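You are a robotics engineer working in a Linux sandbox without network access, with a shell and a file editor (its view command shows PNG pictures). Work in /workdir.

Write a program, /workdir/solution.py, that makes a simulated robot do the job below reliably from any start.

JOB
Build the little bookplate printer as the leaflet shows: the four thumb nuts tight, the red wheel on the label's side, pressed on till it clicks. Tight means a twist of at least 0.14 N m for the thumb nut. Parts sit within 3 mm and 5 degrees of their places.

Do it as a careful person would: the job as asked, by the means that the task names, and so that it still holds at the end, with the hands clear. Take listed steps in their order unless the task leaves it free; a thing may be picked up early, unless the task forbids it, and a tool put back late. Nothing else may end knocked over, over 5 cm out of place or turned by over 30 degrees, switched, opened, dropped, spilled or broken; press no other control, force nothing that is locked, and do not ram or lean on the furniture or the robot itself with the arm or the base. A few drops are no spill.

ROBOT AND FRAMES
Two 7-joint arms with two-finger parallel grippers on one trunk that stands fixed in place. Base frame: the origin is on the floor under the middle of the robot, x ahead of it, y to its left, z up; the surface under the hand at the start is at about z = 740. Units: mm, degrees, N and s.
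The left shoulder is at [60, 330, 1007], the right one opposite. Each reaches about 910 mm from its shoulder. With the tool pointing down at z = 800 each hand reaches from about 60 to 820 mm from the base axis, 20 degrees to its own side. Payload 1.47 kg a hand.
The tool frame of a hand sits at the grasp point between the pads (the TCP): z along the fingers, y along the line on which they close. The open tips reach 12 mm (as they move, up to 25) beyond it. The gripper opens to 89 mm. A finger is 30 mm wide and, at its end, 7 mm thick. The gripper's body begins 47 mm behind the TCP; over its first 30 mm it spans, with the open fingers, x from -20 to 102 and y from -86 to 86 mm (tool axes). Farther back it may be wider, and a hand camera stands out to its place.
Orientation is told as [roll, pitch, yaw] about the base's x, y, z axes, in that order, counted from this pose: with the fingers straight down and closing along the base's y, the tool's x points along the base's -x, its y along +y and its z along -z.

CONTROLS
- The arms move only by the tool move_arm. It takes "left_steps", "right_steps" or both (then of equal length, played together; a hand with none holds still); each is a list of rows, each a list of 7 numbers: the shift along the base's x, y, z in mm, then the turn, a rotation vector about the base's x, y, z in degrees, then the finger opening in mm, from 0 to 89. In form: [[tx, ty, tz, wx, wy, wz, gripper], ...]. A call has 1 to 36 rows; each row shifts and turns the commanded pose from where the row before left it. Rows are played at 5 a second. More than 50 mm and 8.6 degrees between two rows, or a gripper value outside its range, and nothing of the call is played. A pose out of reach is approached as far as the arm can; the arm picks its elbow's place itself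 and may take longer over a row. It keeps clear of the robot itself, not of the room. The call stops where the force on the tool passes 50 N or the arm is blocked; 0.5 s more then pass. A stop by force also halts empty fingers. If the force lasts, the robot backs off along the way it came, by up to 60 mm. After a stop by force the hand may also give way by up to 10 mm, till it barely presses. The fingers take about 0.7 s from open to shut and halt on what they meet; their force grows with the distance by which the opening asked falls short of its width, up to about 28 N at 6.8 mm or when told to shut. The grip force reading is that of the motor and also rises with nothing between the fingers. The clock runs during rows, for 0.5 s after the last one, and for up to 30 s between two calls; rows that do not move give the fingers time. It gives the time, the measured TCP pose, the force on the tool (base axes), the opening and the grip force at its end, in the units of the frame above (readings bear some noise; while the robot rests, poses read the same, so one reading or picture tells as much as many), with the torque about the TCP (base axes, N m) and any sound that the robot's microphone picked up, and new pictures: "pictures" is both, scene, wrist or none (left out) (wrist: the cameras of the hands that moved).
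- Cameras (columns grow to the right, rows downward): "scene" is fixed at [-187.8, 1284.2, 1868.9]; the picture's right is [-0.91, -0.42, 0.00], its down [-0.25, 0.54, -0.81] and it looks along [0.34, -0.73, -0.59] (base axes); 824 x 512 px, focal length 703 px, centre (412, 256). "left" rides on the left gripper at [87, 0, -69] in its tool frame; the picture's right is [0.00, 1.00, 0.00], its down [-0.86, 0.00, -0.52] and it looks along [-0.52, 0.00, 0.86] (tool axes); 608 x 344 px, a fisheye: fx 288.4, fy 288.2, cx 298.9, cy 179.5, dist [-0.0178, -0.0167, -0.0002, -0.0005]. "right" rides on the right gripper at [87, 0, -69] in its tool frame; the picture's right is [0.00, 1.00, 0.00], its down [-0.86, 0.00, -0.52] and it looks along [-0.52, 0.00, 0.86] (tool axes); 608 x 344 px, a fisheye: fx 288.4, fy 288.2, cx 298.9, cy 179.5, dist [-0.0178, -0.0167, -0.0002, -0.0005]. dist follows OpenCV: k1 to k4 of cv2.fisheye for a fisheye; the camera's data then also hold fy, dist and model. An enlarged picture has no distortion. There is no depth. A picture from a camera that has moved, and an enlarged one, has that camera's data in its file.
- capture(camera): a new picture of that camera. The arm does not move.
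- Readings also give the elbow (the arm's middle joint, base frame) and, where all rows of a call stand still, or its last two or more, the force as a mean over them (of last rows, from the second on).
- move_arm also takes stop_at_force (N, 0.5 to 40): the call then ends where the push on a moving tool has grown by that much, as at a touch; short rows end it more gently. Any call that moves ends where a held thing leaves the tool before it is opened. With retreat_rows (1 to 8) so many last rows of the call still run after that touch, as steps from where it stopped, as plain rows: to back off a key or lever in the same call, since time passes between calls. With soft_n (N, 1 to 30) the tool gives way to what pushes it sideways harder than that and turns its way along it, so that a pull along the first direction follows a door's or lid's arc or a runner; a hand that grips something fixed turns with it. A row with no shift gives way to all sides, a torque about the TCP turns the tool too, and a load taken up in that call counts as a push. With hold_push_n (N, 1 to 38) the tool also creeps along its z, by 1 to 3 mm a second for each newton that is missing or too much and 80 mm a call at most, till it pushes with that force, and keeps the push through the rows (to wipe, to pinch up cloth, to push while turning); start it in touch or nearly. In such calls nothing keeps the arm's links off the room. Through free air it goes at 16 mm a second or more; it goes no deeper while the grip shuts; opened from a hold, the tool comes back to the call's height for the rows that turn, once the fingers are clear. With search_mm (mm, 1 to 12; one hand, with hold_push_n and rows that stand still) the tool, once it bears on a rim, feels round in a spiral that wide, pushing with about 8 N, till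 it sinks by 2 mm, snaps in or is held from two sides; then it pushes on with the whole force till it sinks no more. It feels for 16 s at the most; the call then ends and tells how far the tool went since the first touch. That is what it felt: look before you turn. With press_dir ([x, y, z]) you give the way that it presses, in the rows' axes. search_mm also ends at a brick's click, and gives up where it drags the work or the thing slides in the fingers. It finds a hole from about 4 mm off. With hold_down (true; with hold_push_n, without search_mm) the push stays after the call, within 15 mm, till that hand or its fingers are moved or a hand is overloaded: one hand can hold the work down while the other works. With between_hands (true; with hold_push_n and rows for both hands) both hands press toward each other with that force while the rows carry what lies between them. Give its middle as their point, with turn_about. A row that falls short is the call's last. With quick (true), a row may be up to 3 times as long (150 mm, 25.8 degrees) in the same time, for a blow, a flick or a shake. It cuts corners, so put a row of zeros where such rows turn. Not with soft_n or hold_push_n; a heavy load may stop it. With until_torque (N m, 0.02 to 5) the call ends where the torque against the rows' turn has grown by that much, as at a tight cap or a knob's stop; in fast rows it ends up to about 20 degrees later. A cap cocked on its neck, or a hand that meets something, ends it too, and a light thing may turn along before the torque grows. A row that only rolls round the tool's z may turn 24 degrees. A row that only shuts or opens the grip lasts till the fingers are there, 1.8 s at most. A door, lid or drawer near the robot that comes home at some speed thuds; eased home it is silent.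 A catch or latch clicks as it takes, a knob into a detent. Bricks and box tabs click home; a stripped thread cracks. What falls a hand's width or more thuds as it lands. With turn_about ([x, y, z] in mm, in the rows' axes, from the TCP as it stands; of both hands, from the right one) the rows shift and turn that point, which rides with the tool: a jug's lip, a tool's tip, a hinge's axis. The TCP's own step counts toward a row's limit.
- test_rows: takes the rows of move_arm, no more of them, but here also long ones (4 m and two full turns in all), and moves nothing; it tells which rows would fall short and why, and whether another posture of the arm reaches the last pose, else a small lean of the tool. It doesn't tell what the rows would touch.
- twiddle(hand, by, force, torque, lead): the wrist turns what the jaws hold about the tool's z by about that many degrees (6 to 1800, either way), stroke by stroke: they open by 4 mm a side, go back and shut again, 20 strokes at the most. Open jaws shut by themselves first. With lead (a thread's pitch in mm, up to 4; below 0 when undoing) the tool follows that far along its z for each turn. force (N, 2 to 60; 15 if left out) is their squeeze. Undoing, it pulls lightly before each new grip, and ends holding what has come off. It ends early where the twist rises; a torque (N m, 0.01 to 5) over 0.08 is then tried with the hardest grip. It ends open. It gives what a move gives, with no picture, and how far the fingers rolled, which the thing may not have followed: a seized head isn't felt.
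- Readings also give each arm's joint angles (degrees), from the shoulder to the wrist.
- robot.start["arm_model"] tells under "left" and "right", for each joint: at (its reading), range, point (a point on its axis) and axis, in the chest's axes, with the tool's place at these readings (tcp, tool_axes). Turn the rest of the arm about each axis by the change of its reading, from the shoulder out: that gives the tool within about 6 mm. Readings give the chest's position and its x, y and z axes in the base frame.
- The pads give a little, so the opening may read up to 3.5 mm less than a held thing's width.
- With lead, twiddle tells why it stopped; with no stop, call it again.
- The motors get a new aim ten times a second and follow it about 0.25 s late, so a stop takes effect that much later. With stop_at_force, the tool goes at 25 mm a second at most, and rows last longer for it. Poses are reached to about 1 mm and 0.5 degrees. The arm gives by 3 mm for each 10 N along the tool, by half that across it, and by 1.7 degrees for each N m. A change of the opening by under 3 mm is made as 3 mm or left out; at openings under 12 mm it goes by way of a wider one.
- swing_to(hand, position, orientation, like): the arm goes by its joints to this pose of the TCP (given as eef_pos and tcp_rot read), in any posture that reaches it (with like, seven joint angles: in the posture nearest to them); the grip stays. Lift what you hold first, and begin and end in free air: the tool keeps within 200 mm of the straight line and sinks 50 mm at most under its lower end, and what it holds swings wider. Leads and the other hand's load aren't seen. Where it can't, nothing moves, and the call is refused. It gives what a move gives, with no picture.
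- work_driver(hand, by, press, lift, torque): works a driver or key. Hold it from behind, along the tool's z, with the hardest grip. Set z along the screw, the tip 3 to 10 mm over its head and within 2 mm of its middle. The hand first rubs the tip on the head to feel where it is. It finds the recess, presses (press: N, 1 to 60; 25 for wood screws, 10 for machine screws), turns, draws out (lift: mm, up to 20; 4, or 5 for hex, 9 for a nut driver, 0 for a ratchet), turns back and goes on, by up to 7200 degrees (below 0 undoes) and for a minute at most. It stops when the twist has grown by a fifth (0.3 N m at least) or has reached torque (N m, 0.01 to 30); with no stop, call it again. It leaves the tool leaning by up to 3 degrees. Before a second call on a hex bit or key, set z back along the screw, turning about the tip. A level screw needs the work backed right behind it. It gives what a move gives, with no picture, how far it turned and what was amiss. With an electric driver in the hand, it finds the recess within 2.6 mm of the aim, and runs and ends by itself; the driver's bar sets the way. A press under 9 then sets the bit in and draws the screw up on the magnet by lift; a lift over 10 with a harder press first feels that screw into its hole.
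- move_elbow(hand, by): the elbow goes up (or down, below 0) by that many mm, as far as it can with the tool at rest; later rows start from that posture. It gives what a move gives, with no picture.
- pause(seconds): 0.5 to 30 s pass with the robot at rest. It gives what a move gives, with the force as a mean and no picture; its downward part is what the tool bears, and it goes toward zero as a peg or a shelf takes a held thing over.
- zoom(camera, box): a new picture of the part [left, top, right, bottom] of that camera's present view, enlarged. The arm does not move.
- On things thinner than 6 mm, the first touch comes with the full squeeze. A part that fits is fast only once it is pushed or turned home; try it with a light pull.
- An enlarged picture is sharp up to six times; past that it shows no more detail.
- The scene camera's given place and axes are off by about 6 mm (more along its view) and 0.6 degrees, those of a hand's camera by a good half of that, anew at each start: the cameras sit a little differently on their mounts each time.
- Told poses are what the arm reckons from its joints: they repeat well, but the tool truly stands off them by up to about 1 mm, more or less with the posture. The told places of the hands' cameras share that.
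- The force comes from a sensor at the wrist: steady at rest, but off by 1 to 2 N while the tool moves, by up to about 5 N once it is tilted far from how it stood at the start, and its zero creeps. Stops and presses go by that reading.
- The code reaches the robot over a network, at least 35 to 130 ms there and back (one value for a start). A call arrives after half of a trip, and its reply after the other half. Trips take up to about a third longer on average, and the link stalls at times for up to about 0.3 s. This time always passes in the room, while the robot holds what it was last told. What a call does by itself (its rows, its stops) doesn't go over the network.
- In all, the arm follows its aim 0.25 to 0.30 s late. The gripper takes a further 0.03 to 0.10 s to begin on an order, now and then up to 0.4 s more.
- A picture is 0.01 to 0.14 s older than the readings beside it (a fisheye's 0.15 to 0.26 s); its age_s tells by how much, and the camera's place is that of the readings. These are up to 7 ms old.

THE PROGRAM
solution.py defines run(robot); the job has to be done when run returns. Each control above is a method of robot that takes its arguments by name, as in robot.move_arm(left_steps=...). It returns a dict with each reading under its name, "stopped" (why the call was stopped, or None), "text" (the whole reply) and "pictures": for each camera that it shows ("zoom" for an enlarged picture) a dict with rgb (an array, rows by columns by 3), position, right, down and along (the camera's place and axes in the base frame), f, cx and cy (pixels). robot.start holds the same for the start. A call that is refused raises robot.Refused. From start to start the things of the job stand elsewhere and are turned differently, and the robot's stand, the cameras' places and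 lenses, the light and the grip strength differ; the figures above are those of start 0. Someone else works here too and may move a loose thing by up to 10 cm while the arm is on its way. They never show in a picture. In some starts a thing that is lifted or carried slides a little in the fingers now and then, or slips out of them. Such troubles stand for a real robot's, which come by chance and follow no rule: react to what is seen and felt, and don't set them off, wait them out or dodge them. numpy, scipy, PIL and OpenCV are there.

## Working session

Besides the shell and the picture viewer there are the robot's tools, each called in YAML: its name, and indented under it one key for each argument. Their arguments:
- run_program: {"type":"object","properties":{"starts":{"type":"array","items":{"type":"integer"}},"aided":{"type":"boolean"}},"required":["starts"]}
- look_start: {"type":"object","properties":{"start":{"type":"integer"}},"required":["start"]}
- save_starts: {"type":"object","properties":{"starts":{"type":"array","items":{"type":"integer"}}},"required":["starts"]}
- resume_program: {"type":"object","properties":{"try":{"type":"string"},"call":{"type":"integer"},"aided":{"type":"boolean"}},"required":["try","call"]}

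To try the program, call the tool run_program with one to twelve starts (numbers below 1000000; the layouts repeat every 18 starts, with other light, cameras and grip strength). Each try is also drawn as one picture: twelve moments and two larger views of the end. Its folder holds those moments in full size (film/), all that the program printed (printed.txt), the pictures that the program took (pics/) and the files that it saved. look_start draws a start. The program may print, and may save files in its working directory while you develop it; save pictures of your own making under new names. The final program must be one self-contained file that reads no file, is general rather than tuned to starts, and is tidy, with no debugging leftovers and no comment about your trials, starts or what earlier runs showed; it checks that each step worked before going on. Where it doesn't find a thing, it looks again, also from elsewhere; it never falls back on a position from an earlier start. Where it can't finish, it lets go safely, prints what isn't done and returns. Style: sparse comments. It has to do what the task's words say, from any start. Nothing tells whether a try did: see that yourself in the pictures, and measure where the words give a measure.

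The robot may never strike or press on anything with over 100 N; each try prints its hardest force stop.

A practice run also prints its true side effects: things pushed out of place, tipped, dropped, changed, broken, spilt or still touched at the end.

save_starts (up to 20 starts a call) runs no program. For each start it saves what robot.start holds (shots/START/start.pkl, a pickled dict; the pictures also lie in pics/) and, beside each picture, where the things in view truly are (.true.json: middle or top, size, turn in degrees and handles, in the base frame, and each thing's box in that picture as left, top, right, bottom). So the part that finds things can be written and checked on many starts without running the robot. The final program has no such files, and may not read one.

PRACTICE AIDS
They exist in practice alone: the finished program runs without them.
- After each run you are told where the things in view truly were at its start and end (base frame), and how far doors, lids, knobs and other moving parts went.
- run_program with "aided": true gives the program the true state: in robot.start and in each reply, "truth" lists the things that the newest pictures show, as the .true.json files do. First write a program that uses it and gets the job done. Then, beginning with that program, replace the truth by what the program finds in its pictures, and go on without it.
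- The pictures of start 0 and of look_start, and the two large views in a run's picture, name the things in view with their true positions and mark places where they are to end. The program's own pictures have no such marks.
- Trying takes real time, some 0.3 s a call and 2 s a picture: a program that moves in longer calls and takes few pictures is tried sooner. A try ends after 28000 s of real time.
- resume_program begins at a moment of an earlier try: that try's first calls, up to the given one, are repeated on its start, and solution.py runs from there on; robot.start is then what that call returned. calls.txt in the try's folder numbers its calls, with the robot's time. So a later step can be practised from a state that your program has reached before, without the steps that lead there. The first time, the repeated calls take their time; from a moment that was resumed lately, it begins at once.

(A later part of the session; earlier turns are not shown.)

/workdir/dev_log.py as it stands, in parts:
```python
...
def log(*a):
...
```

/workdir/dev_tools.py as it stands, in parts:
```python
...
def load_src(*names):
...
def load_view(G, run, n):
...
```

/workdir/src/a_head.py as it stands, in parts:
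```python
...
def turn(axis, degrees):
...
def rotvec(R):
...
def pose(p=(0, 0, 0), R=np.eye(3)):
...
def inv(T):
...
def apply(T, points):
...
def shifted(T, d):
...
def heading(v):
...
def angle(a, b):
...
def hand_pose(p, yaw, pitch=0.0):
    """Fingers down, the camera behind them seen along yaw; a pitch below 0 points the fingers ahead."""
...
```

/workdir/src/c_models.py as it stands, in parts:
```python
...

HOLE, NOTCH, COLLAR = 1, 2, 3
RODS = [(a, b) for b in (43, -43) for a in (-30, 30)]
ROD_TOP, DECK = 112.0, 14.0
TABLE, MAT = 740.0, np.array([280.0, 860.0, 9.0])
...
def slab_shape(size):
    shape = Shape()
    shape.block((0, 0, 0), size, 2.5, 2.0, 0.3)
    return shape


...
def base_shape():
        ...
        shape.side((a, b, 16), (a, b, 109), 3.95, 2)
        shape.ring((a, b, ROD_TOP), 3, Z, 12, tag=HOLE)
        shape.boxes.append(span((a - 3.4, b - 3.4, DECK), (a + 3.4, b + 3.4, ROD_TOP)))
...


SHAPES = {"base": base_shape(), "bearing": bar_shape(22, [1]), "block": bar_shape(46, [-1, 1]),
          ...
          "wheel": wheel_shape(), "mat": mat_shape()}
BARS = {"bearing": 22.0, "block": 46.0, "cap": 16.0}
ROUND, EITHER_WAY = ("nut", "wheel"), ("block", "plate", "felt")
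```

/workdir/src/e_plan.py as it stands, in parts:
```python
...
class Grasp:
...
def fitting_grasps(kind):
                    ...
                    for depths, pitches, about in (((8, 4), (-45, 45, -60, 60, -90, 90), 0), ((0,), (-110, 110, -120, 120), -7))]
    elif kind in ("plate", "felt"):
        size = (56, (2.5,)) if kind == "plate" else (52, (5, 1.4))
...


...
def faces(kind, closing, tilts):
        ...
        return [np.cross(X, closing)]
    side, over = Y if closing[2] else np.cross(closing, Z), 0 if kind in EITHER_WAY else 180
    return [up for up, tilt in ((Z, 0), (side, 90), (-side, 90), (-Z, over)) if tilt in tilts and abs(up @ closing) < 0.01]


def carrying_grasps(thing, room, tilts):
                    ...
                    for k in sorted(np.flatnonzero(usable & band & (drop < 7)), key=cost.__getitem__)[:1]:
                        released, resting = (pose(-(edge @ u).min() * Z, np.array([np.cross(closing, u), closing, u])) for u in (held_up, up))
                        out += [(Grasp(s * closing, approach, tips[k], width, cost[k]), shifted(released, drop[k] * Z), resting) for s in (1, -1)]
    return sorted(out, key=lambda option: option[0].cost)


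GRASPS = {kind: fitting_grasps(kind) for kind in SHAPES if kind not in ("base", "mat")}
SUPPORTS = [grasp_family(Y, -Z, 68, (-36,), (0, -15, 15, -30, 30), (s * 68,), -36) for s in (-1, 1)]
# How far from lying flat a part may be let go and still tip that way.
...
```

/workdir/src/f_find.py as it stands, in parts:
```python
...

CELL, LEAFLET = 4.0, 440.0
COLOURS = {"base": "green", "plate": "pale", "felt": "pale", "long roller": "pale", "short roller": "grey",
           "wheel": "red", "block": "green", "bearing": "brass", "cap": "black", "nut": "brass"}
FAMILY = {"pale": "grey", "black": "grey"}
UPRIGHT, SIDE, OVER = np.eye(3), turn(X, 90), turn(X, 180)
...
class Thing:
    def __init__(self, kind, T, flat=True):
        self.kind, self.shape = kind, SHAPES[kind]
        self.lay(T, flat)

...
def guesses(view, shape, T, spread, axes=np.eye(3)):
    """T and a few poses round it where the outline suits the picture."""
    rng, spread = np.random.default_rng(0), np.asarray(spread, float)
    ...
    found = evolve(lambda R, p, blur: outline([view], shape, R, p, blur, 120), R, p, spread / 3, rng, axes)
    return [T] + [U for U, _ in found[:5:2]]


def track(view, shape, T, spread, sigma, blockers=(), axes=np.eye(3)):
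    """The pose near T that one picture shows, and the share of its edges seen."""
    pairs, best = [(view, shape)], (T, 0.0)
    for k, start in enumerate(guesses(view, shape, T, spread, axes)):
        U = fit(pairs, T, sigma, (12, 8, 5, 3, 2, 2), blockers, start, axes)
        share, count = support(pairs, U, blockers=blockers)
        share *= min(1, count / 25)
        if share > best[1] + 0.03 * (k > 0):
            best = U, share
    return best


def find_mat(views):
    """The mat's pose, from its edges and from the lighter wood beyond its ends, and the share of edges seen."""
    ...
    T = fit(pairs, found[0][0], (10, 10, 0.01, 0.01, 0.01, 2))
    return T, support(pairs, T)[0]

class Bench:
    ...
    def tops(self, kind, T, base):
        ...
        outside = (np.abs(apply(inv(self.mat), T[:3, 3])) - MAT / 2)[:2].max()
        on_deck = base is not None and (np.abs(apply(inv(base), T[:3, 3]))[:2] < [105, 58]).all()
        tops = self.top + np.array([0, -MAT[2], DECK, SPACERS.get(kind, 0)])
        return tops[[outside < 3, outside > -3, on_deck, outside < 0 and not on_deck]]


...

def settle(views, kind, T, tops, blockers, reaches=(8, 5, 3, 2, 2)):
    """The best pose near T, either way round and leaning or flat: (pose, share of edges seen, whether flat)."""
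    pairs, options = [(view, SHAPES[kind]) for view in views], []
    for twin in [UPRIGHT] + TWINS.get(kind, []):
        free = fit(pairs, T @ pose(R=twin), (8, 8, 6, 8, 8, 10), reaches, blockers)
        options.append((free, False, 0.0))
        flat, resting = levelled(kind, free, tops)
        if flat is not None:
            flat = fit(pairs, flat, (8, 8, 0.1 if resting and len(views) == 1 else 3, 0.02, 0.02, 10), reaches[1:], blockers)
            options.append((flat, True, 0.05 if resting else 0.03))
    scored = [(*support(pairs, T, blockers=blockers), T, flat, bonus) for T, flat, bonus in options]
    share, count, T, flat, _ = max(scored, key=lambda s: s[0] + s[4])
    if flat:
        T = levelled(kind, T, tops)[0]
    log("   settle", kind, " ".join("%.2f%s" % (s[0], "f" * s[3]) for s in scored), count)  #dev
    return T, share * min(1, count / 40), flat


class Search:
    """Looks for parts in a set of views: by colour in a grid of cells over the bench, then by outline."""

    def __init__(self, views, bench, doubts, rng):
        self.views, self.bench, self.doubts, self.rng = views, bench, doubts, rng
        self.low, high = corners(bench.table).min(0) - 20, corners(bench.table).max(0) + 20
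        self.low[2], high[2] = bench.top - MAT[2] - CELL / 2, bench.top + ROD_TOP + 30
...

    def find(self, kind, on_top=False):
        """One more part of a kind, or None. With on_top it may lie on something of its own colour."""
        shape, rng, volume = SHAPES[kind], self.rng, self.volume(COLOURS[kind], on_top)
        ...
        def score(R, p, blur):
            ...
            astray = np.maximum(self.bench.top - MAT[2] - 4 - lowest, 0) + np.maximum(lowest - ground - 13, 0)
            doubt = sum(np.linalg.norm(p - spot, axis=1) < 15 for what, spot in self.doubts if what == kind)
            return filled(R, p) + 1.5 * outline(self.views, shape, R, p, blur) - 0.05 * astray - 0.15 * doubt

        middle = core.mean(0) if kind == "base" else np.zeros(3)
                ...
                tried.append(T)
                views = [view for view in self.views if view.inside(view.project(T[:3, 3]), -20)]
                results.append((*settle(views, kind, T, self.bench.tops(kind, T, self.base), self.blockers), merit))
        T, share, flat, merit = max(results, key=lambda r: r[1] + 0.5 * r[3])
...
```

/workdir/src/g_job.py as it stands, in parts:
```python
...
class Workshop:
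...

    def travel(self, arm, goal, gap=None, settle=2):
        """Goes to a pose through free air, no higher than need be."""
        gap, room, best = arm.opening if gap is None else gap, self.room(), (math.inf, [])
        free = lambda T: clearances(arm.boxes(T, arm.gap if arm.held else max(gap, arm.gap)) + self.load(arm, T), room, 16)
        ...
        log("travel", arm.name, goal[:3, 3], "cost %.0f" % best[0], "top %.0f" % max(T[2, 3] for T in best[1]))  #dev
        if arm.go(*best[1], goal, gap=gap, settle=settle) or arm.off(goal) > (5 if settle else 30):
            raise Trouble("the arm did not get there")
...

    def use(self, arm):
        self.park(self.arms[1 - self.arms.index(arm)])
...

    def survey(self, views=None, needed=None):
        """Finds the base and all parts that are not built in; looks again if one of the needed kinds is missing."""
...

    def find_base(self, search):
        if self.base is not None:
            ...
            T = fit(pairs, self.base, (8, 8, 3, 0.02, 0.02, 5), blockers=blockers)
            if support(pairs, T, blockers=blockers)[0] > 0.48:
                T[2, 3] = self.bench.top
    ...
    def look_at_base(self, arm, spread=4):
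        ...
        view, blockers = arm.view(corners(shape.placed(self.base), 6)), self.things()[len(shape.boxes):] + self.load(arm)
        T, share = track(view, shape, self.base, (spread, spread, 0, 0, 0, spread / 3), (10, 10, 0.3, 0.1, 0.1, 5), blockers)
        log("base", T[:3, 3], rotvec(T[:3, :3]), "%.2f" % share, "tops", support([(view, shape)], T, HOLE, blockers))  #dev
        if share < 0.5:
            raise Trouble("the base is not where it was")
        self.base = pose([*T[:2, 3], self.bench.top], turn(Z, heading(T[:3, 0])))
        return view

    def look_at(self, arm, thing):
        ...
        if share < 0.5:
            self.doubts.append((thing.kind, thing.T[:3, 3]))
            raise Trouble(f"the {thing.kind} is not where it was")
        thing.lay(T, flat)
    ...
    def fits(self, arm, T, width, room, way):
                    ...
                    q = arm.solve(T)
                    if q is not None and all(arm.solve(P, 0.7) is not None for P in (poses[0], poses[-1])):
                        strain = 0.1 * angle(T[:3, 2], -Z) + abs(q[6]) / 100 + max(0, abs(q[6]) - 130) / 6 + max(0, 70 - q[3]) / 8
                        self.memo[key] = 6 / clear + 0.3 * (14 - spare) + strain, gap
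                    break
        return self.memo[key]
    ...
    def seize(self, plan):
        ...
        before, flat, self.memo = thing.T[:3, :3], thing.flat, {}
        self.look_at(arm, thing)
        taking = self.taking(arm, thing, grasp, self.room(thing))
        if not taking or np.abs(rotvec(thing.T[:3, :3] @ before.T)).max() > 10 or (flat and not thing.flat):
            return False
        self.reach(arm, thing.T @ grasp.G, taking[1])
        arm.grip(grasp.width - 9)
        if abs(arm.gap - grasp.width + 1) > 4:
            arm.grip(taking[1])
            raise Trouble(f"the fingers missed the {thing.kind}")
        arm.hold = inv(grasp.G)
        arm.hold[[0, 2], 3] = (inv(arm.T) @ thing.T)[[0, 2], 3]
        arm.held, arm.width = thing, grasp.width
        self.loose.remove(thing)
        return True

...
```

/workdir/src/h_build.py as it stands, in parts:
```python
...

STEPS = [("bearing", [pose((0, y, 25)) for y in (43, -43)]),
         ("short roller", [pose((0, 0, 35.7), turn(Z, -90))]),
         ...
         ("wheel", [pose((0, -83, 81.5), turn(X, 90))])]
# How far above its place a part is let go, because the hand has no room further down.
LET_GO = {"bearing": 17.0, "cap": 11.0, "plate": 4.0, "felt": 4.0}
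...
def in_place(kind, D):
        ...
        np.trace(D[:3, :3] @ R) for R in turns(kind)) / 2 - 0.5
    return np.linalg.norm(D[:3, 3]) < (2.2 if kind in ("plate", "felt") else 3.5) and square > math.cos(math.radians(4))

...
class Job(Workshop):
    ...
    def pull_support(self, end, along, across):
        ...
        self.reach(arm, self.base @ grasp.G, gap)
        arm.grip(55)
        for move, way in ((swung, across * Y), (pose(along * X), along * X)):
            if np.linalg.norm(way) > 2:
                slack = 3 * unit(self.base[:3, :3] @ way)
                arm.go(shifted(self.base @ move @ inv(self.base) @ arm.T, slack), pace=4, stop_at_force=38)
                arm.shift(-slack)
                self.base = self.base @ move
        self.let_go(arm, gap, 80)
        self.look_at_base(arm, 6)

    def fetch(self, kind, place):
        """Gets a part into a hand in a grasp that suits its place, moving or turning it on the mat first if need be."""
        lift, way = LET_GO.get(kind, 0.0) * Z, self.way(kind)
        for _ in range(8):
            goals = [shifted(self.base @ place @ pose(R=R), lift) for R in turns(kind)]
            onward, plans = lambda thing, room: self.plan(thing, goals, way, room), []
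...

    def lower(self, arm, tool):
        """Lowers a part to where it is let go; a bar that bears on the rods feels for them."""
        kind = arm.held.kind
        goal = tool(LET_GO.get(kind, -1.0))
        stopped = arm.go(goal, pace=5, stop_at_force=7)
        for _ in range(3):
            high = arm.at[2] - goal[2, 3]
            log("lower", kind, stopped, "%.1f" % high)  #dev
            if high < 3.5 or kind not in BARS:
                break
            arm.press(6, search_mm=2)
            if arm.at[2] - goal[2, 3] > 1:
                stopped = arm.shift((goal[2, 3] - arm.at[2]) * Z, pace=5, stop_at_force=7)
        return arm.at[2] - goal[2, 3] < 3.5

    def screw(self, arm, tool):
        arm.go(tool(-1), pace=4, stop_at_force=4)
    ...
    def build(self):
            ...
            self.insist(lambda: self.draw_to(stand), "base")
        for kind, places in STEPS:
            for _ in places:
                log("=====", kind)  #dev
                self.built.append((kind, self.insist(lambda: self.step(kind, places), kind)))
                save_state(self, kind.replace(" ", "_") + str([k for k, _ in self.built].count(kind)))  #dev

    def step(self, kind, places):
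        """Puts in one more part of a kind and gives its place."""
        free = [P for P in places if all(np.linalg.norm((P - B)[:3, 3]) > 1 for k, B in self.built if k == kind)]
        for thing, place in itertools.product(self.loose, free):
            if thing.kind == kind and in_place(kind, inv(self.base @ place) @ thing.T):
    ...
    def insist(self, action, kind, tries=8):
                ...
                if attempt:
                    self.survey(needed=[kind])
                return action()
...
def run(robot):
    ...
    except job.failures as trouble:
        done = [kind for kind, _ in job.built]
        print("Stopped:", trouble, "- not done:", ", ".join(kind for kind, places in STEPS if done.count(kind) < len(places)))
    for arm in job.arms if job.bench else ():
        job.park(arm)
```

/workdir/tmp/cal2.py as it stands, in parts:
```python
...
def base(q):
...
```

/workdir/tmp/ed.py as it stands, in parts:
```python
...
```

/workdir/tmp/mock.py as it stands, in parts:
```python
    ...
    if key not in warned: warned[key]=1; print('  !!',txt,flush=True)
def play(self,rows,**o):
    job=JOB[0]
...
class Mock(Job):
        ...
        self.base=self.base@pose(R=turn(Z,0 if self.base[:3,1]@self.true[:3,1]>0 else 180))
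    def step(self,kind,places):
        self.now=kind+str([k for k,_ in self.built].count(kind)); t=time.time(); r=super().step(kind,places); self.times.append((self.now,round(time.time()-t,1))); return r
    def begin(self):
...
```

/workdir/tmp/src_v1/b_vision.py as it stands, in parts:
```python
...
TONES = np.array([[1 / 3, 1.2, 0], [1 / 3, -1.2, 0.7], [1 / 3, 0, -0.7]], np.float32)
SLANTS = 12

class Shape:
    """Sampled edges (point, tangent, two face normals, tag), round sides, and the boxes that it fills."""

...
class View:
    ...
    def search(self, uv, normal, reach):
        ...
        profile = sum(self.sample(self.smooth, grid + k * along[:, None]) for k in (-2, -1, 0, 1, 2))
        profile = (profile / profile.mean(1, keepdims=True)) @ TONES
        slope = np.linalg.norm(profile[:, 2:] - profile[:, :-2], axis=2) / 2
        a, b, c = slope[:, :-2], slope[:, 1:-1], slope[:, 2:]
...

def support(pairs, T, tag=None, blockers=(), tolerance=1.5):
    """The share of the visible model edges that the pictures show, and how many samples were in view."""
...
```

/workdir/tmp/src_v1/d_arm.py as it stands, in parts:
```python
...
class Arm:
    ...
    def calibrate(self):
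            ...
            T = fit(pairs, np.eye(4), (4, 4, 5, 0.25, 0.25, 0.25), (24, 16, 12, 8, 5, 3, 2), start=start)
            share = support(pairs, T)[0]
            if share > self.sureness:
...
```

View /workdir/tmp/o.png

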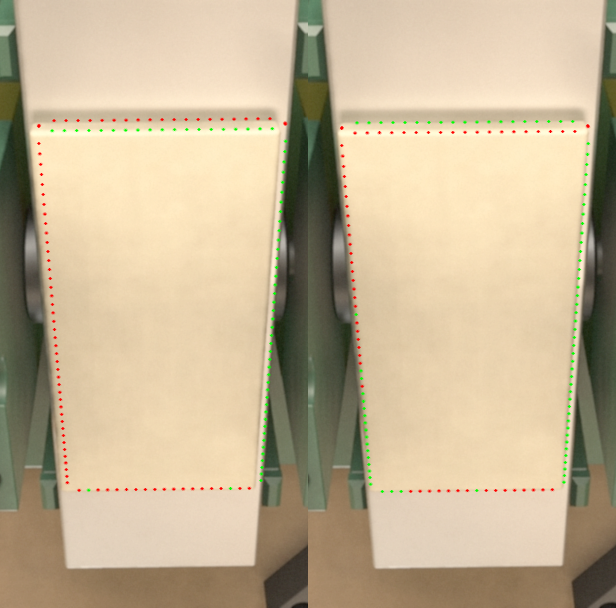

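```bash
cd /workdir && cp -r src tmp/src_v2 && cat > tmp/e1.py <<'E'
import sys; sys.path[:0]=['/workdir/tmp']
from ed import *
import re
# ---- marks instead of tags
p='/workdir/src/b_vision.py'; s=open(p).read()
s=s.replace('two face normals, tag), round sides, and the boxes that it fills."""','two face normals, mark), round sides, and the boxes that it fills.\n\n    Marked edges are those that tell which way round a part lies.\n    """')
s=s.replace('tag=0','mark=False').replace('tags','marks').replace('tag)','mark)').replace('tag in','mark in')
open(p,'w').write(s)
between('b_vision.py','def support(',None,'''def evidence(pairs, T, blockers=(), tolerance=1.5):
    """For each visible model edge, how well the pictures show it (0 to 1) and whether it is marked."""
    hits, marked = [np.zeros(0)], [np.zeros(0)]
    for view, shape in pairs:
        _, uv, normal, marks = view.edges(shape, T, blockers)
        if len(uv):
            offset, strength = view.search(uv, normal, tolerance + 1)
            hits.append(trust(strength) * (np.abs(offset) < tolerance))
            marked.append(marks)
    return np.concatenate(hits), np.concatenate(marked) > 0


def support(pairs, T, blockers=(), enough=25):
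    """The share of the visible model edges that the pictures show; less if there are few of them."""
    hits = evidence(pairs, T, blockers)[0]
    return hits.sum() / max(len(hits), enough)
''')
sub('b_vision.py','''        profile = (profile / profile.mean(1, keepdims=True)) @ TONES
''','''        level = profile.mean(1, keepdims=True)
        profile = (profile / np.minimum(level, 5 * BRIGHT)) @ TONES
''')
sub('b_vision.py','SLANTS = 12','SLANTS, BRIGHT = 12, 125')
p='/workdir/src/c_models.py'; s=open(p).read()
s=s.replace('HOLE, NOTCH, COLLAR = 1, 2, 3\n','')
s=s.replace('shape.ring((a, b, ROD_TOP), 3, Z, 12, tag=HOLE)','shape.ring((a, b, ROD_TOP), 3, Z, 12)')
s=re.sub(r'tag=(HOLE|NOTCH|COLLAR)','mark=True',s); s=re.sub(r', (NOTCH|COLLAR)\)',', mark=True)',s)
s=s.replace('''    shape.block((0, 0, 0), size, 2.5, 2.0, 0.3)
''','''    shape.block((0, 0, 0), size, 2.5, 2.0, 0.3)
    shape.rows[:, 12] = np.abs(shape.rows[:, 4]) > 0.5
''')
open(p,'w').write(s)
sub('d_arm.py','share = support(pairs, T)[0]','share = support(pairs, T)')
sub('f_find.py','''        share, count = support(pairs, U, blockers=blockers)
        share *= min(1, count / 25)
''','''        share = support(pairs, U, blockers)
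''')
sub('f_find.py','return T, support(pairs, T)[0]','return T, support(pairs, T)')
sub('g_job.py','support(pairs, T, blockers=blockers)[0] > 0.48','support(pairs, T, blockers) > 0.48')
sub('g_job.py',''', "tops", support([(view, shape)], T, HOLE, blockers))  #dev''',''')  #dev''')
between('f_find.py','def settle(','class Search','''def settle(views, kind, T, tops, blockers, reaches=(8, 5, 3, 2, 2)):
    """The best pose near T, either way round and leaning or flat: (pose, share of edges seen, whether flat)."""
    pairs, options = [(view, SHAPES[kind]) for view in views], []

    def judged(T):
        hits, marked = evidence(pairs, T, blockers)
        share = hits.sum() / max(len(hits), 40)
        return share + 1.6 * (hits[marked] - 0.5).sum() / max(len(hits), 150), share, T

    for twin in [UPRIGHT] + TWINS.get(kind, []):
        merit, share, free = judged(fit(pairs, T @ pose(R=twin), (8, 8, 6, 8, 8, 10), reaches, blockers))
        options.append((merit, free, share, False))
        flat, resting = levelled(kind, free, tops)
        if flat is not None:
            lean = np.linalg.norm(rotvec(flat[:3, :3] @ free[:3, :3].T))
            sigma = (8, 8, 0.1 if resting and len(views) == 1 else 3, 0.02, 0.02, 10)
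            flat_merit, flat_share, flat = judged(fit(pairs, flat, sigma, reaches[1:], blockers))
            if flat_share > share - (0.25 if resting and lean < 4 else 0.05):
                options[-1] = max(merit, flat_merit) + 0.03 * resting, levelled(kind, flat, tops)[0], max(share, flat_share), True
    log("   settle", kind, " ".join("%.2f/%.2f%s" % (s[0], s[2], "f" * s[3]) for s in options))  #dev
    return max(options, key=lambda option: option[0])[1:]


''')
sub('e_plan.py','(s * 68,), -36) for s in (-1, 1)]','(-s * 68,), -36) for s in (-1, 1)]')
E
python3 tmp/e1.py && grep -n "mark\|tag" src/*.py | cut -c1-170; cat > tmp/t2.py <<'E'
"""replay all close looks + felt checks of a run family offline"""
import sys,re; sys.path[:0]=['/workdir']
from dev_tools import *
G=load_src(); G['log']=lambda *a:out.append(' '.join(map(str,a[2:]))); globals().update(G)
np.set_printoptions(precision=2,suppress=True,linewidth=200)
for S in (0,1,6,9,16):
    run=f'021_start{S}'; out=[]
    L=open(f'runs/{run}/log.txt').read().split('\n')
    d=pickle.load(open(f'runs/{run}/state_plate1.pkl','rb')); base=d['base']; built=d['built']
    pr=[b for k,p in [('base',np.eye(4))]+built for b in SHAPES[k].placed(base@p)]
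    for i,l in enumerate(L):
        if l.startswith('check felt') or l.startswith('check plate'):
            n=int(L[i-1].split()[1]); v0=load_view(G,run,n-1); v=load_view(G,run,n)
            T,s=track(v0,SHAPES['base'],base,(4,4,0,0,0,1.3),(10,10,.3,.1,.1,5),pr[7:]); b=pose([*T[:2,3],749],turn(Z,heading(T[:3,0])))
            E=b@pose((0,0,62.5)); sh=SHAPES['felt']
            U,s=track(v,sh,E,(3,3,0,0,0,1.5),(5,5,.1,.05,.05,4),pr)
            N=fit([(v,sh)],E,(5,5,.1,.05,.05,4),(3,2,2),pr)
            h,m=evidence([(v,sh)],U,pr)
            print(run,l[:60],'|',(inv(E)@U)[:3,3],'%.2f ends %.2f'%(s,h[m].mean()),'near',(inv(E)@N)[:3,3],'%.2f'%support([(v,sh)],N,pr))
E
python3 tmp/t2.py
```

```text
src/b_vision.py:10:    """Sampled edges (point, tangent, two face normals, mark), round sides, and the boxes that it fills.
src/b_vision.py:20:    def add(self, p, t, n1, n2, mark=False):
src/b_vision.py:22:        self.rows = np.vstack([self.rows, np.hstack(cols + [np.full((len(p), 1), mark)])])
src/b_vision.py:24:    def line(self, a, b, n1, n2, step=2.0, mark=False):
src/b_vision.py:27:        self.add(a + np.outer((np.arange(n) + 0.5) / n, b - a), unit(b - a), n1, n2, mark)
src/b_vision.py:29:    def ring(self, centre, radius, face, n=24, solid=False, arc=(0, 360), u=None, mark=False):
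src/b_vision.py:34:        self.add(centre + radius * out, np.cross(face, out), face, out if solid else face, mark)
src/b_vision.py:36:    def side(self, a, b, radius, step=2.0, mark=False):
src/b_vision.py:37:        self.sides.append((np.asarray(a, float), np.asarray(b, float), radius, step, mark))
src/b_vision.py:52:        """Points, tangents and marks of the edges that face the eye."""
src/b_vision.py:56:        for a, b, radius, step, mark in self.sides:
src/b_vision.py:64:                    rows.append(np.hstack([p, np.tile(np.append(axis, mark), (n, 1))]))
src/b_vision.py:150:        """Visible edge points in the room, their pixels, normals in the picture and marks."""
src/b_vision.py:151:        p, t, marks = shape.seen_from(apply(inv(T), self.eye))
src/b_vision.py:158:        return p, uv, along[:, ::-1] * [-1, 1], marks[ok]
src/b_vision.py:210:    """For each visible model edge, how well the pictures show it (0 to 1) and whether it is marked."""
src/b_vision.py:211:    hits, marked = [np.zeros(0)], [np.zeros(0)]
src/b_vision.py:213:        _, uv, normal, marks = view.edges(shape, T, blockers)
src/b_vision.py:217:            marked.append(marks)
src/b_vision.py:218:    return np.concatenate(hits), np.concatenate(marked) > 0
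src/c_models.py:50:        shape.ring((a * 30.1, 0, s * half), 4.8, s * Z, 20, mark=True)
src/c_models.py:52:            shape.line((a * 6.6, -7, s * half), (a * 6.6, 7, s * half), s * Z, s * Z, 1.5, mark=True)
src/c_models.py:53:            shape.ring((0, a * 8, s * half), 6.5, a * Y, 12, arc=(-75, 75), u=-s * Z, mark=True)
src/c_models.py:63:    shape.ring((0, 0, 4.5), 4.3, Z, 24, mark=True)
src/c_models.py:64:    shape.ring((0, 0, -8.5), 4.3, -Z, 24, mark=True)
src/c_models.py:65:    shape.ring((0, 0, -8.5), 8.0, -Z, 30, solid=True, mark=True)
src/c_models.py:66:    shape.side((0, 0, -8.2), (0, 0, -4.8), 8.0, 1.0, mark=True)
src/c_models.py:106:    shape.ring((0, 0, 7.3), 7.5, Z, 20, solid=True, mark=True)
src/f_find.py:195:        hits, marked = evidence(pairs, T, blockers)
src/f_find.py:197:        return share + 1.6 * (hits[marked] - 0.5).sum() / max(len(hits), 150), share, T
021_start0 check plate [-0.26  0.27 -0.01] [ 0.    0.   -0.18] 0.99 | [-0.06  1.42  0.  ] 0.41 ends 0.00 near [-0.09 -0.93  0.  ] 0.40
021_start0 check felt [ 0.19 -1.02 -0.01] [-0.    0.    0.33] 0.78 | [ 0.19 -1.02 -0.01] 0.82 ends 0.65 near [ 0.19 -0.36 -0.  ] 0.56
021_start1 check plate [-1.12  0.    0.02] [-0.01  0.    0.05] 0.99 | [-1.12  1.33 -0.  ] 0.31 ends 0.00 near [-2.28 -1.15 -0.  ] 0.30
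021_start1 check felt [0.8  0.07 0.  ] [ 0.   -0.   -1.41] 0.58 | [0.69 0.19 0.01] 0.64 ends 0.62 near [ 0.53  0.07 -0.  ] 0.74
021_start6 check plate [ 1.3  -0.33 -0.02] [ 0.01 -0.   -0.02] 0.94 | [-3.14  0.88 -0.  ] 0.30 ends 0.00 near [-2.23  0.88 -0.  ] 0.30
021_start6 check felt [-1.49  0.4   0.02] [ 0.    0.   -0.19] 0.89 | [-1.48  0.4   0.02] 0.88 ends 1.00 near [-0.73  0.27  0.01] 0.72
021_start9 check plate [-0.97  0.32 -0.  ] [ 0.   -0.    0.17] 1.00 | [ 0.47 -0.88  0.  ] 0.40 ends 0.00 near [ 0.47 -0.88  0.  ] 0.40
021_start9 check felt [0.29 0.57 0.  ] [0.01 0.   0.17] 0.72 | [0.3  0.57 0.  ] 0.72 ends 0.67 near [ 0.31 -0.   -0.  ] 0.49
021_start16 check plate [0.37 0.36 0.01] [-0.   -0.   -0.08] 1.00 | [-0.   -0.95  0.  ] 0.40 ends 0.00 near [-0.   -0.95  0.  ] 0.40
021_start16 check felt [2.09 0.7  0.01] [0.   0.   0.22] 0.64 | [2.09 0.7  0.01] 0.64 ends 0.33 near [0.32 0.39 0.01] 0.67
```

```bash
cd /workdir && cat > tmp/e2.py <<'E'
import sys; sys.path[:0]=['/workdir/tmp']
from ed import *
between('f_find.py','def track(','def find_mat','''def track(view, shape, T, spread, sigma, blockers=(), axes=np.eye(3)):
    """The pose near T that one picture shows, and the share of its edges seen."""
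    pairs, best, reaches = [(view, shape)], (T, 0.0), (12, 8, 5, 3, 2, 2)
    for k, start in enumerate([T] + guesses(view, shape, T, spread, axes) + [T]):
        U = fit(pairs, T, sigma, reaches[3 * (k > 4):], blockers, start, axes)
        share = support(pairs, U, blockers)
        if share > best[1] + 0.02 * (k > 0):
            best = U, share
    return best


''')
sub('f_find.py','''    for k, start in enumerate([T] + guesses(view, shape, T, spread, axes) + [T]):
        U = fit(pairs, T, sigma, reaches[3 * (k > 4):], blockers, start, axes)
        share = support(pairs, U, blockers)
        if share > best[1] + 0.02 * (k > 0):
''','''    for start, first in [(T, 0), (T, 3)] + [(U, 0) for U in guesses(view, shape, T, spread, axes)]:
        U = fit(pairs, T, sigma, reaches[first:], blockers, start, axes)
        share = support(pairs, U, blockers)
        if share > best[1] + 0.03:
''')
sub('f_find.py','"""T and a few poses round it where the outline suits the picture."""','"""A few poses round T where the outline suits the picture."""')
sub('f_find.py','return [T] + [U for U, _ in found[:5:2]]','return [U for U, _ in found[:5:2]]')
sub('f_find.py','''    return max(options, key=lambda option: option[0])[1:]
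''','''    merit, T, share, flat = max(options, key=lambda option: option[0])
    return T, min(share, merit), flat
''')
sub('f_find.py','''    def __init__(self, kind, T, flat=True):
        self.kind, self.shape = kind, SHAPES[kind]
''','''    def __init__(self, kind, T, flat=True, share=1.0):
        self.kind, self.shape, self.share = kind, SHAPES[kind], share
''')
sub('f_find.py','''    def find(self, kind, on_top=False):
''','''    def doubt(self, kind, p):
        return sum(np.linalg.norm(p - spot, axis=-1) < 15 for what, spot in self.doubts if what == kind)

    def fitted(self, kind, T):
        """The thing that the views show near a pose; it counts for nothing if it lies inside another."""
        views = [view for view in self.views if view.inside(view.project(T[:3, 3]), -20)]
        T, share, flat = settle(views, kind, T, self.bench.tops(kind, T, self.base), self.blockers)
        inner = corners([(B, half / 2) for B, half in SHAPES[kind].placed(T)])
        return Thing(kind, T, flat, share * (within(inner, self.blockers, -1).mean() < 0.3))

    def confirm(self, thing):
        """The thing, if it still lies about where it is thought to."""
        found = self.fitted(thing.kind, thing.T)
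        log("confirm", thing.kind, found.T[:3, 3], (found.T - thing.T)[:3, 3], "%.2f" % found.share, found.flat)  #dev
        return found if found.share > SURE and not self.doubt(thing.kind, thing.T[:3, 3]) else None

    def find(self, kind, on_top=False):
''')
sub('f_find.py','''            doubt = sum(np.linalg.norm(p - spot, axis=1) < 15 for what, spot in self.doubts if what == kind)
''','')
sub('f_find.py','0.15 * doubt\n','0.15 * self.doubt(kind, p)\n')
between('f_find.py','''                views = [view for view in self.views if view.inside(view.project(T[:3, 3]), -20)]
                results''',None,'''                results.append((self.fitted(kind, T), merit))
        thing, merit = max(results, key=lambda result: result[0].share + 0.5 * result[1])
        log("find", kind, on_top, thing.T[:3, 3], thing.T[2, :3], "merit %.2f filled %.2f share %.2f" % (merit, filled(thing.T[None, :3, :3], thing.T[None, :3, 3])[0], thing.share), thing.flat, len(seeds))  #dev
        return thing if thing.share > 0.42 and merit > 0.9 else None
''')
sub('f_find.py','CELL, LEAFLET = 4.0, 440.0\n','CELL, LEAFLET = 4.0, 440.0\n# The share of its edges from which a part counts as surely seen.\nSURE = 0.58\n')
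sub('f_find.py','''        on_deck = base is not None and (np.abs(apply(inv(base), T[:3, 3]))[:2] < [105, 58]).all()
        tops = self.top + np.array([0, -MAT[2], DECK, SPACERS.get(kind, 0)])
        return tops[[outside < 3, outside > -3, on_deck, outside < 0 and not on_deck]]
''','''        on_deck = base is not None and (np.abs(apply(inv(base), T[:3, 3]))[:2] < [105, 58]).all()
        tops = self.top + np.array([0, -MAT[2], DECK, PLATE_TOP, SPACERS.get(kind, 0)])
        return tops[[outside < 3, outside > -3, on_deck, on_deck and kind == "felt", outside < 0 and not on_deck]]
''')
sub('c_models.py','ROD_TOP, DECK = 112.0, 14.0','ROD_TOP, PLATE_TOP, DECK = 112.0, 60.0, 14.0')
sub('c_models.py','ROUND, EITHER_WAY = ("nut", "wheel"), ("block", "plate", "felt")','ROUND, SLABS, EITHER_WAY = ("nut", "wheel"), ("plate", "felt"), ("block", "plate", "felt")')
sub('e_plan.py','elif kind in ("plate", "felt"):','elif kind in SLABS:')
sub('h_build.py','(2.2 if kind in ("plate", "felt") else 3.5)','(2.6 if kind in SLABS else 3.5)')
sub('e_plan.py','''    side, over = Y if closing[2]''','''    tilts = (0,) if kind in SLABS and not closing[2] else tilts
    side, over = Y if closing[2]''')
sub('e_plan.py','''for u in (held_up, up))
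''','''for u in (held_up, up))
                        released = pose(R=turn(X, 15 * (thing.kind in SLABS and width < 10))) @ released
''')
# ---- survey
between('g_job.py','    def survey(','    def find_base','''    def places(self, kind):
        """The places for a kind of part that are still empty."""
        taken = [place for what, place in self.built if what == kind]
        return [P for P in STEPS.get(kind, []) if all(np.linalg.norm((P - B)[:3, 3]) > 1 for B in taken)]

    def unseen(self, kind):
        return len(self.places(kind)) - sum(thing.kind == kind for thing in self.loose)

    def survey(self, views=None, needed=None):
        """Finds the base and all parts that are not built in; looks again if one that is needed is not clearly seen."""
        views, earlier = views or self.tiles(), self.loose
        for again in (False, True):
            search = Search(views, self.bench, self.doubts, self.rng)
            self.find_base(search)
            if self.base is not None:
                self.find_parts(search, earlier + [Thing(needed, self.base @ P) for P in self.places(needed)], needed)
                kinds = [needed] if needed else STEPS
                if again or not any(map(self.unseen, kinds)) and all(t.share > SURE for t in self.loose if t.kind in kinds):
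                    return
            if not again:
                views = views + self.tiles(extra=True)
        raise Trouble("the base was not found")

    def find_parts(self, search, expected, needed):
        def note(*finds):
            thing = max(filter(None, finds), key=lambda thing: thing.share, default=None)
            if thing:
                self.loose.append(thing)
                search.add(thing.kind, thing.T)

        self.loose = []
        for kind, place in self.built:
            search.add(kind, self.base @ place)
        for thing in expected:
            note(self.unseen(thing.kind) and search.confirm(thing))
        for kind in sorted(COLOURS, key=lambda kind: kind == needed):
            for _ in range(self.unseen(kind)):
                found = search.find(kind)
                note(found, not (found and found.share > SURE) and search.find(kind, on_top=True))

''')
# ---- travel
sub('g_job.py','''    def travel(self, arm, goal, gap=None, settle=2):
        """Goes to a pose through free air, no higher than need be."""
''','''    def travel(self, arm, goal, gap=None):
        """Goes to a pose; an arm whose posture is in the way is first brought back to its usual one."""
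        if not self.fly(arm, goal, gap) or arm.twisted():
            self.park(arm)
            if not self.fly(arm, goal, gap):
                raise Trouble("the arm did not get there")

    def fly(self, arm, goal, gap=None):
        """Moves through free air, no higher than need be; tells whether the hand arrived."""
''')
between('g_job.py','        if arm.go(*best[1], goal','    def use(','''        if arm.go(*best[1], goal, gap=gap, settle=2):
            raise Trouble("the arm was stopped on its way")
        return arm.off(goal) < 5

    def park(self, arm):
        home = hand_pose((330, 480 * arm.side, 1060), 90 * arm.side)
        if arm.off(home) > 20 and not self.fly(arm, home):
            arm.shift(max(0, 1050 - arm.at[2]) * Z)
        if arm.off(home) > 20 or np.abs(arm.joints - arm.solve(home)).max() > 50:
            log("swing", arm.name, arm.joints)  #dev
            arm.swing(home)

''')
sub('d_arm.py','''    def play(self''','''    def twisted(self):
        """Whether the wrist has flipped over, which costs reach."""
        q = self.solve(self.T, 0)
        return q is not None and abs(q[4] - self.joints[4]) > 110

    def play(self''')
sub('g_job.py','''                    if q is not None and all(arm.solve(P, 0.7) is not None for P in (poses[0], poses[-1])):
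                        strain = 0.1 * angle(T[:3, 2], -Z) + abs(q[6]) / 100 + max(0, abs(q[6]) - 130) / 6 + max(0, 70 - q[3]) / 8
                        self.memo[key] = 6 / clear + 0.3 * (14 - spare) + strain, gap
''','''                    if q is not None and q[5] > 8 and all(arm.solve(P, 0.7) is not None for P in (poses[0], poses[-1])):
                        strain = abs(q[6]) / 100 + max(0, abs(q[6]) - 130) / 6 + max(0, 70 - q[3]) / 8 + max(0, 22 - q[5]) / 3
                        self.memo[key] = 6 / clear + 0.3 * (14 - spare) + 0.1 * angle(T[:3, 2], -Z) + strain, gap
''')
# ---- seize
sub('g_job.py','''            self.doubts.append((thing.kind, thing.T[:3, 3]))
''','')
sub('g_job.py','''        self.look_at(arm, thing)
        taking = self.taking(arm, thing, grasp, self.room(thing))
        if not taking or np.abs(rotvec(thing.T[:3, :3] @ before.T)).max() > 10 or (flat and not thing.flat):
            return False
        self.reach(arm, thing.T @ grasp.G, taking[1])
        arm.grip(grasp.width - 9)
        if abs(arm.gap - grasp.width + 1) > 4:
            arm.grip(taking[1])
            raise Trouble(f"the fingers missed the {thing.kind}")
''','''        try:
            self.look_at(arm, thing)
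            taking = self.taking(arm, thing, grasp, self.room(thing))
            if not taking or np.abs(rotvec(thing.T[:3, :3] @ before.T)).max() > 10 or (flat and not thing.flat):
                return False
            self.reach(arm, thing.T @ grasp.G, taking[1])
            arm.grip(max(0, grasp.width - 9))
            if abs(arm.gap - grasp.width + 1) > 4:
                arm.grip(taking[1])
                raise Trouble(f"the fingers missed the {thing.kind}")
        except Trouble:
            self.doubts.append((thing.kind, thing.T[:3, 3]))
            raise
''')
sub('g_job.py','(spread, spread, 0, 0, 0, spread / 3)','(spread, spread, 0, 0, 0, spread / 2.5)')
# ---- steps as a dict
between('h_build.py','STEPS = [','# How far above','''STEPS = {"bearing": [pose((0, y, 25)) for y in (43, -43)],
         "short roller": [pose((0, 0, 35.7), turn(Z, -90))],
         "block": [pose((0, y, 59)) for y in (43, -43)],
         "plate": [pose((0, 0, 56))],
         "felt": [pose((0, 0, 62.5))],
         "long roller": [pose((0, 0, 81.5), turn(Z, -90))],
         "cap": [pose((0, y, 90)) for y in (43, -43)],
         "nut": [pose((x, y, 106.5)) for x, y in (RODS[0], RODS[3], RODS[1], RODS[2])],
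         "wheel": [pose((0, -83, 81.5), turn(X, 90))]}
''')
sub('h_build.py','''        for kind, places in STEPS:
            for _ in places:
''','''        for kind in STEPS:
            while self.places(kind):
''')
sub('h_build.py','self.step(kind, places), kind','self.step(kind), kind')
sub('h_build.py','def step(self, kind, places):','def step(self, kind):')
sub('h_build.py','''        free = [P for P in places if all(np.linalg.norm((P - B)[:3, 3]) > 1 for k, B in self.built if k == kind)]
''','''        free = self.places(kind)
''')
sub('h_build.py','self.survey(needed=[kind])','self.survey(needed=kind)')
sub('h_build.py','''        done = [kind for kind, _ in job.built]
        print("Stopped:", trouble, "- not done:", ", ".join(kind for kind, places in STEPS if done.count(kind) < len(places)))
    for arm in job.arms if job.bench else ():
        job.park(arm)''','''        print("Stopped:", trouble, "- not done:", ", ".join(kind for kind in STEPS if job.places(kind)))
    for arm in job.arms if job.bench else ():
        with contextlib.suppress(*job.failures):
            job.park(arm)''')
# ---- drag
between('h_build.py','        arm.grip(55)','    def fetch(','''        arm.grip(55)
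        hold = inv(arm.T) @ self.base
        for move, distance in ((swung, across), (pose(along * X), along)):
            if abs(distance) > 2:
                goal = self.base @ move @ inv(hold)
                stopped = arm.go(goal, pace=4, stop_at_force=38)
                lag = (goal[:3, 3] - arm.at) * [1, 1, 0]
                if not stopped and np.linalg.norm(lag) < 15:
                    arm.shift(lag, pace=4, stop_at_force=25)
                    arm.shift(-lag)
                self.place_base(arm.T @ hold)
        self.let_go(arm, gap, 80)
        self.look_at_base(arm, 6)

''')
sub('g_job.py','''        self.base = pose([*T[:2, 3], self.bench.top], turn(Z, heading(T[:3, 0])))
        return view
''','''        self.place_base(T)
        return view

    def place_base(self, T):
        self.base = pose([*T[:2, 3], self.bench.top], turn(Z, heading(T[:3, 0])))
''')
# ---- lower
between('h_build.py','    def lower(','    def screw(','''    def lower(self, arm, tool):
        """Lowers a part to where it is let go; a bar that bears on the rods is tried a little to each side."""
        kind = arm.held.kind
        goal = tool(LET_GO.get(kind, -1.0))
        for k, aside in enumerate([0 * X, 0 * X, X, -X, Y, -Y] if kind in BARS else [0 * X]):
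            aim = shifted(goal, 1.2 * self.base[:3, :3] @ aside)
            if k:
                arm.shift(3 * Z)
                arm.go(pose([*aim[:2, 3], arm.at[2]], aim[:3, :3]))
            arm.go(aim, pace=5, stop_at_force=7)
            log("lower", kind, k, "%.1f" % (arm.at[2] - goal[2, 3]))  #dev
            if arm.at[2] - goal[2, 3] < 3.5:
                return True
        return False

''')
E
python3 tmp/e2.py && ./mk.sh dev && sed -n 80,140p tmp/mock.py; cat tmp/all_mock.sh tmp/cache_find.py; python3 tmp/t2.py | grep felt
```

```text
1794 solution.py
        Arm.view=lambda *a:None; self.tiles()
        for thing in self.loose:
            if thing.kind in SPACERS and thing.T[2, 3] > self.bench.top + RESTS[thing.kind][0][1] + 1:
                self.spacers += thing.boxes(shifted(thing.T, -8 * Z))
    def insist(self,action,kind,tries=1):
        return action()
def reason(job,arm,T,width,room,way):
    if T[2,2]>-0.4: return 'tilt'
    if not 24<arm.wound(T)<336: return 'wound'
    gap=min(89,width+5); poses=way(T)
    for P in [T]+poses+[back(T,20)]:
        c=clearances(arm.boxes(P,gap),room,8)
        if c.min()<=.8: return 'hit(%d)'%c.argmin()
    for n,P,sp in (('T',T,1),('p0',poses[0],.7),('p-1',poses[-1],.7)):
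        if arm.solve(P,sp) is None:
            q=arm.solve(P,-5); return 'ik-%s %s'%(n,None if q is None else np.flatnonzero((q<arm.limits[:,0]+sp*SPARE)|(q>arm.limits[:,1]-sp*np.minimum(SPARE,22)))+1)
    return 'ok'
def why(job):
    import collections
    kind=job.now[:-1]
    if kind not in dict(STEPS): return
    place=dict(STEPS)[kind][int(job.now[-1])]; way=job.way(kind); print('   base',job.base[:3,3],heading(job.base[:3,0]),'mat',job.bench.mat[:3,3])
    goals=[shifted(job.base@place@pose(R=R),LET_GO.get(kind,0)*Z) for R in turns(kind)]
    for th in job.loose:
        if th.kind!=kind: continue
        room=job.room(th)
        for arm in job.arms:
            gs=GRASPS[kind]
            print('   ',th.T[:3,3],arm.name,'take',dict(collections.Counter(reason(job,arm,th.T@g.G,g.width,room,upward) for g in gs)))
            print('        put',dict(collections.Counter(reason(job,arm,P@g.G,g.width,room,way) for g in gs[::(7 if kind in ROUND else 1)] for P in goals)))
for S in [int(a) for a in sys.argv[1:] if a.isdigit()]:
    r=R(); r.start=pickle.load(open(f'shots/{S}/start.pkl','rb'))
    job=JOB[0]=Mock(r); job.S=S; job.times=[]; warned.clear(); clock[0]=0; t=time.time(); print('== layout',S,flush=True)
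    try: job.build(); [job.park(a) for a in job.arms]
    except Trouble as e:
        print('  FAILED at',job.now,e); why(job)
    except Exception: traceback.print_exc()
    print('  sim %.0f s, compute %.0f s'%(clock[0],time.time()-t),[x for x in job.times if x[1]>6],flush=True)
cd /workdir
(OMP_NUM_THREADS=1 timeout 560 python3 tmp/mock.py 0 2 4 6 8 10 12 14 16 > tmp/o1.txt 2>&1 & OMP_NUM_THREADS=1 timeout 560 python3 tmp/mock.py 1 3 5 7 9 11 13 15 17 > tmp/o2.txt 2>&1; wait); cat tmp/o1.txt tmp/o2.txt | cut -c1-220
import sys,time; sys.path[:0]=['/workdir','/workdir/tmp']
from col import *
import pickle
np.set_printoptions(precision=1,suppress=True)
G['log']=lambda *a: None
class R: pass
for S in [int(a) for a in sys.argv[1:]]:
    r=R(); r.start=pickle.load(open(f'shots/{S%18}/start.pkl','rb'))
    job=Job(r); vs=[load_view(G,f'020_start{S}',n) for n in range(1,13)]
    mat,sh=find_mat(vs); job.bench=Bench(mat,vs); t=time.time()
    job.survey(vs)
    pickle.dump(dict(bench=job.bench.__dict__,base=job.base,loose=[(t.kind,t.T,t.flat) for t in job.loose]),open(f'tmp/found{S%18}.pkl','wb'))
    print(S,S%18,round(sh,2),len(job.loose),[(t.kind,t.T[:3,2].round(2)) for t in job.loose if not t.flat or abs(t.T[2,2])<.9],'%.0fs'%(time.time()-t),flush=True)
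021_start0 check felt [ 0.19 -1.02 -0.01] [-0.    0.    0.33] 0.78 | [ 0.19 -1.02 -0.01] 0.82 ends 0.65 near [ 0.19 -0.36 -0.  ] 0.56
021_start1 check felt [0.8  0.07 0.  ] [ 0.   -0.   -1.41] 0.58 | [ 0.53  0.07 -0.  ] 0.74 ends 0.59 near [ 0.53  0.07 -0.  ] 0.74
021_start6 check felt [-1.49  0.4   0.02] [ 0.    0.   -0.19] 0.89 | [-1.48  0.4   0.02] 0.88 ends 1.00 near [-0.73  0.27  0.01] 0.72
021_start9 check felt [0.29 0.57 0.  ] [0.01 0.   0.17] 0.72 | [0.3  0.57 0.  ] 0.72 ends 0.67 near [ 0.31 -0.   -0.  ] 0.49
021_start16 check felt [2.09 0.7  0.01] [0.   0.   0.22] 0.64 | [0.32 0.39 0.01] 0.67 ends 0.62 near [0.32 0.39 0.01] 0.67
```

```bash
cd /workdir && sed -i 's/def step(self,kind,places):/def step(self,kind):/; s/super().step(kind,places)/super().step(kind)/; s/co_name==.travel.:/co_name=="fly":/' tmp/mock.py && ls runs | grep 020 | tr '\n' ' '; cat tmp/col.py; cat > tmp/cache_find.py <<'E'
import sys,time; sys.path[:0]=['/workdir','/workdir/tmp']
from col import *
import pickle
np.set_printoptions(precision=1,suppress=True)
G['log']=lambda *a: None
class R: pass
for S in [int(a) for a in sys.argv[1:]]:
    r=R(); r.start=pickle.load(open(f'shots/{S%18}/start.pkl','rb'))
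    job=Job(r); vs=[load_view(G,f'020_start{S}',n) for n in range(1,13)]
    mat,sh=find_mat(vs); job.bench=Bench(mat,vs); t=time.time()
    job.tiles=lambda extra=False: print('  AGAIN') or []
    job.survey(vs)
    old=pickle.load(open(f'tmp/found{S%18}.pkl','rb'))['loose']
    diff=[(t.kind,t.T[:3,3],t.T[2,:3],t.flat) for t in job.loose if not any(k==t.kind and np.abs(T-t.T)[:3,3].max()<1.5 and abs(T[2,2]-t.T[2,2])<.1 and f==t.flat for k,T,f in old)]
    pickle.dump(dict(bench=job.bench.__dict__,base=job.base,loose=[(t.kind,t.T,t.flat) for t in job.loose]),open(f'tmp/foundB{S%18}.pkl','wb'))
    print(S,S%18,round(sh,2),len(job.loose),'min share',min((round(float(t.share),2),t.kind) for t in job.loose),[(t.kind,t.T[2,:3].round(2)) for t in job.loose if not t.flat or t.T[2,2]<.9],'%.0fs'%(time.time()-t),'DIFF',diff,flush=True)
E
```

```text
020_start36 020_start38 020_start40 020_start43 020_start44 020_start45 020_start46 020_start47 020_start48 020_start49 020_start50 020_start53 import sys; sys.path[:0]=['/workdir','/workdir/tmp']
from dev_tools import *
from lay import things
G=load_src(); globals().update(G)
NAMES = {"lower bearing": "bearing", "side block": "block", "bearing cap": "cap", "thumb nut": "nut", "short roller": "short roller",
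         "long roller": "long roller", "bed plate": "plate", "felt pad": "felt", "hand wheel": "wheel","printer base":"base"}
def truth(S):
    out=[]
    for t in things(S%18):
        c=np.array(t['centre'],float); k=NAMES[t['name']]; T=pose(c,turn(Z,t['yaw']))
        if k=='base': T[2,3]=749
        if k == "nut": T[2, 3] += 2
        if k == "wheel": T[2, 3] += 6.5
        if k == "short roller": T = pose(c, turn(Z, 180)); o = c[:2] - [15, -240]
        if k == "long roller": T = pose(c + [12.5, 0, 0], turn(Z, 180))
        out.append((k,T,0 if 'roller' in k else t['tilt']))
    return out,o
if __name__=='__main__':
  import collections
  pts=collections.defaultdict(list)
  for S in (18,20,22,26,30,31):
    th,o=truth(S)
    for n in range(1,10):
        v=load_view(G,f'019_start{S}',n)
        L=np.log(v.rgb.astype(np.float32)+4)
        def mask(boxes,grow):
            m=np.zeros(L.shape[:2],np.uint8)
            for b in boxes:
                c=corners([b],grow)
                if ((c-v.eye)@v.R)[:,2].min()<5: continue
                cv2.fillConvexPoly(m,cv2.convexHull(v.project(c).astype(np.int32)),1)
            return m>0
        allm=mask([b for k,T,_ in th for b in SHAPES[k].placed(T)]+v.blockers,4)
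        hand=mask(v.blockers,4)
        mat=mask([span((o[0]-192,o[1]-415,748),(o[0]+70,o[1]+425,749))],0)
        if (mat&~allm).sum()<5000: continue
        ref=np.median(L[mat&~allm],0)
        if n in(3,7): print(S,n,np.exp(ref).round())
        F=L-ref; F=np.stack([F.mean(2),F[...,0]-F[...,1],F[...,1]-F[...,2]],2)
        pts['mat'].append(F[mat&~allm][::20])
        tab=mask([span((o[0]-222,o[1]-525,739),(o[0]+70,o[1]+535,740))],0)&~mask([span((o[0]-200,o[1]-425,740),(o[0]+90,o[1]+435,749))],0)
        pts['table'].append(F[tab&~allm][::10])
        for k,T,tilt in th:
            if tilt>3: continue
            m=mask(SHAPES[k].placed(T),-2)&~hand
            pts[k].append(F[m])
  im=np.full((1000,1500,3),255,np.uint8)
  for i,(k,p) in enumerate(pts.items()):
    p=np.vstack(p); print('%-13s'%k,len(p),*[np.percentile(p[:,j],[3,15,50,85,97]).round(2) for j in range(3)])
```

```bash
cd /workdir && (OMP_NUM_THREADS=1 python3 tmp/cache_find.py 36 38 40 43 44 45 > tmp/o1.txt 2>&1 & OMP_NUM_THREADS=1 python3 tmp/cache_find.py 46 47 48 49 50 53 > tmp/o2.txt 2>&1; wait); cat tmp/o1.txt tmp/o2.txt | cut -c1-420
```

```text
Traceback (most recent call last):
  File "/workdir/tmp/cache_find.py", line 9, in <module>
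    job=Job(r); vs=[load_view(G,f'020_start{S}',n) for n in range(1,13)]
  File "/workdir/src/g_job.py", line 12, in __init__
    self.failures = Trouble, robot.Refused
                             ^^^^^^^^^^^^^
AttributeError: 'R' object has no attribute 'Refused'
Traceback (most recent call last):
  File "/workdir/tmp/cache_find.py", line 9, in <module>
    job=Job(r); vs=[load_view(G,f'020_start{S}',n) for n in range(1,13)]
  File "/workdir/src/g_job.py", line 12, in __init__
    self.failures = Trouble, robot.Refused
                             ^^^^^^^^^^^^^
AttributeError: 'R' object has no attribute 'Refused'
```

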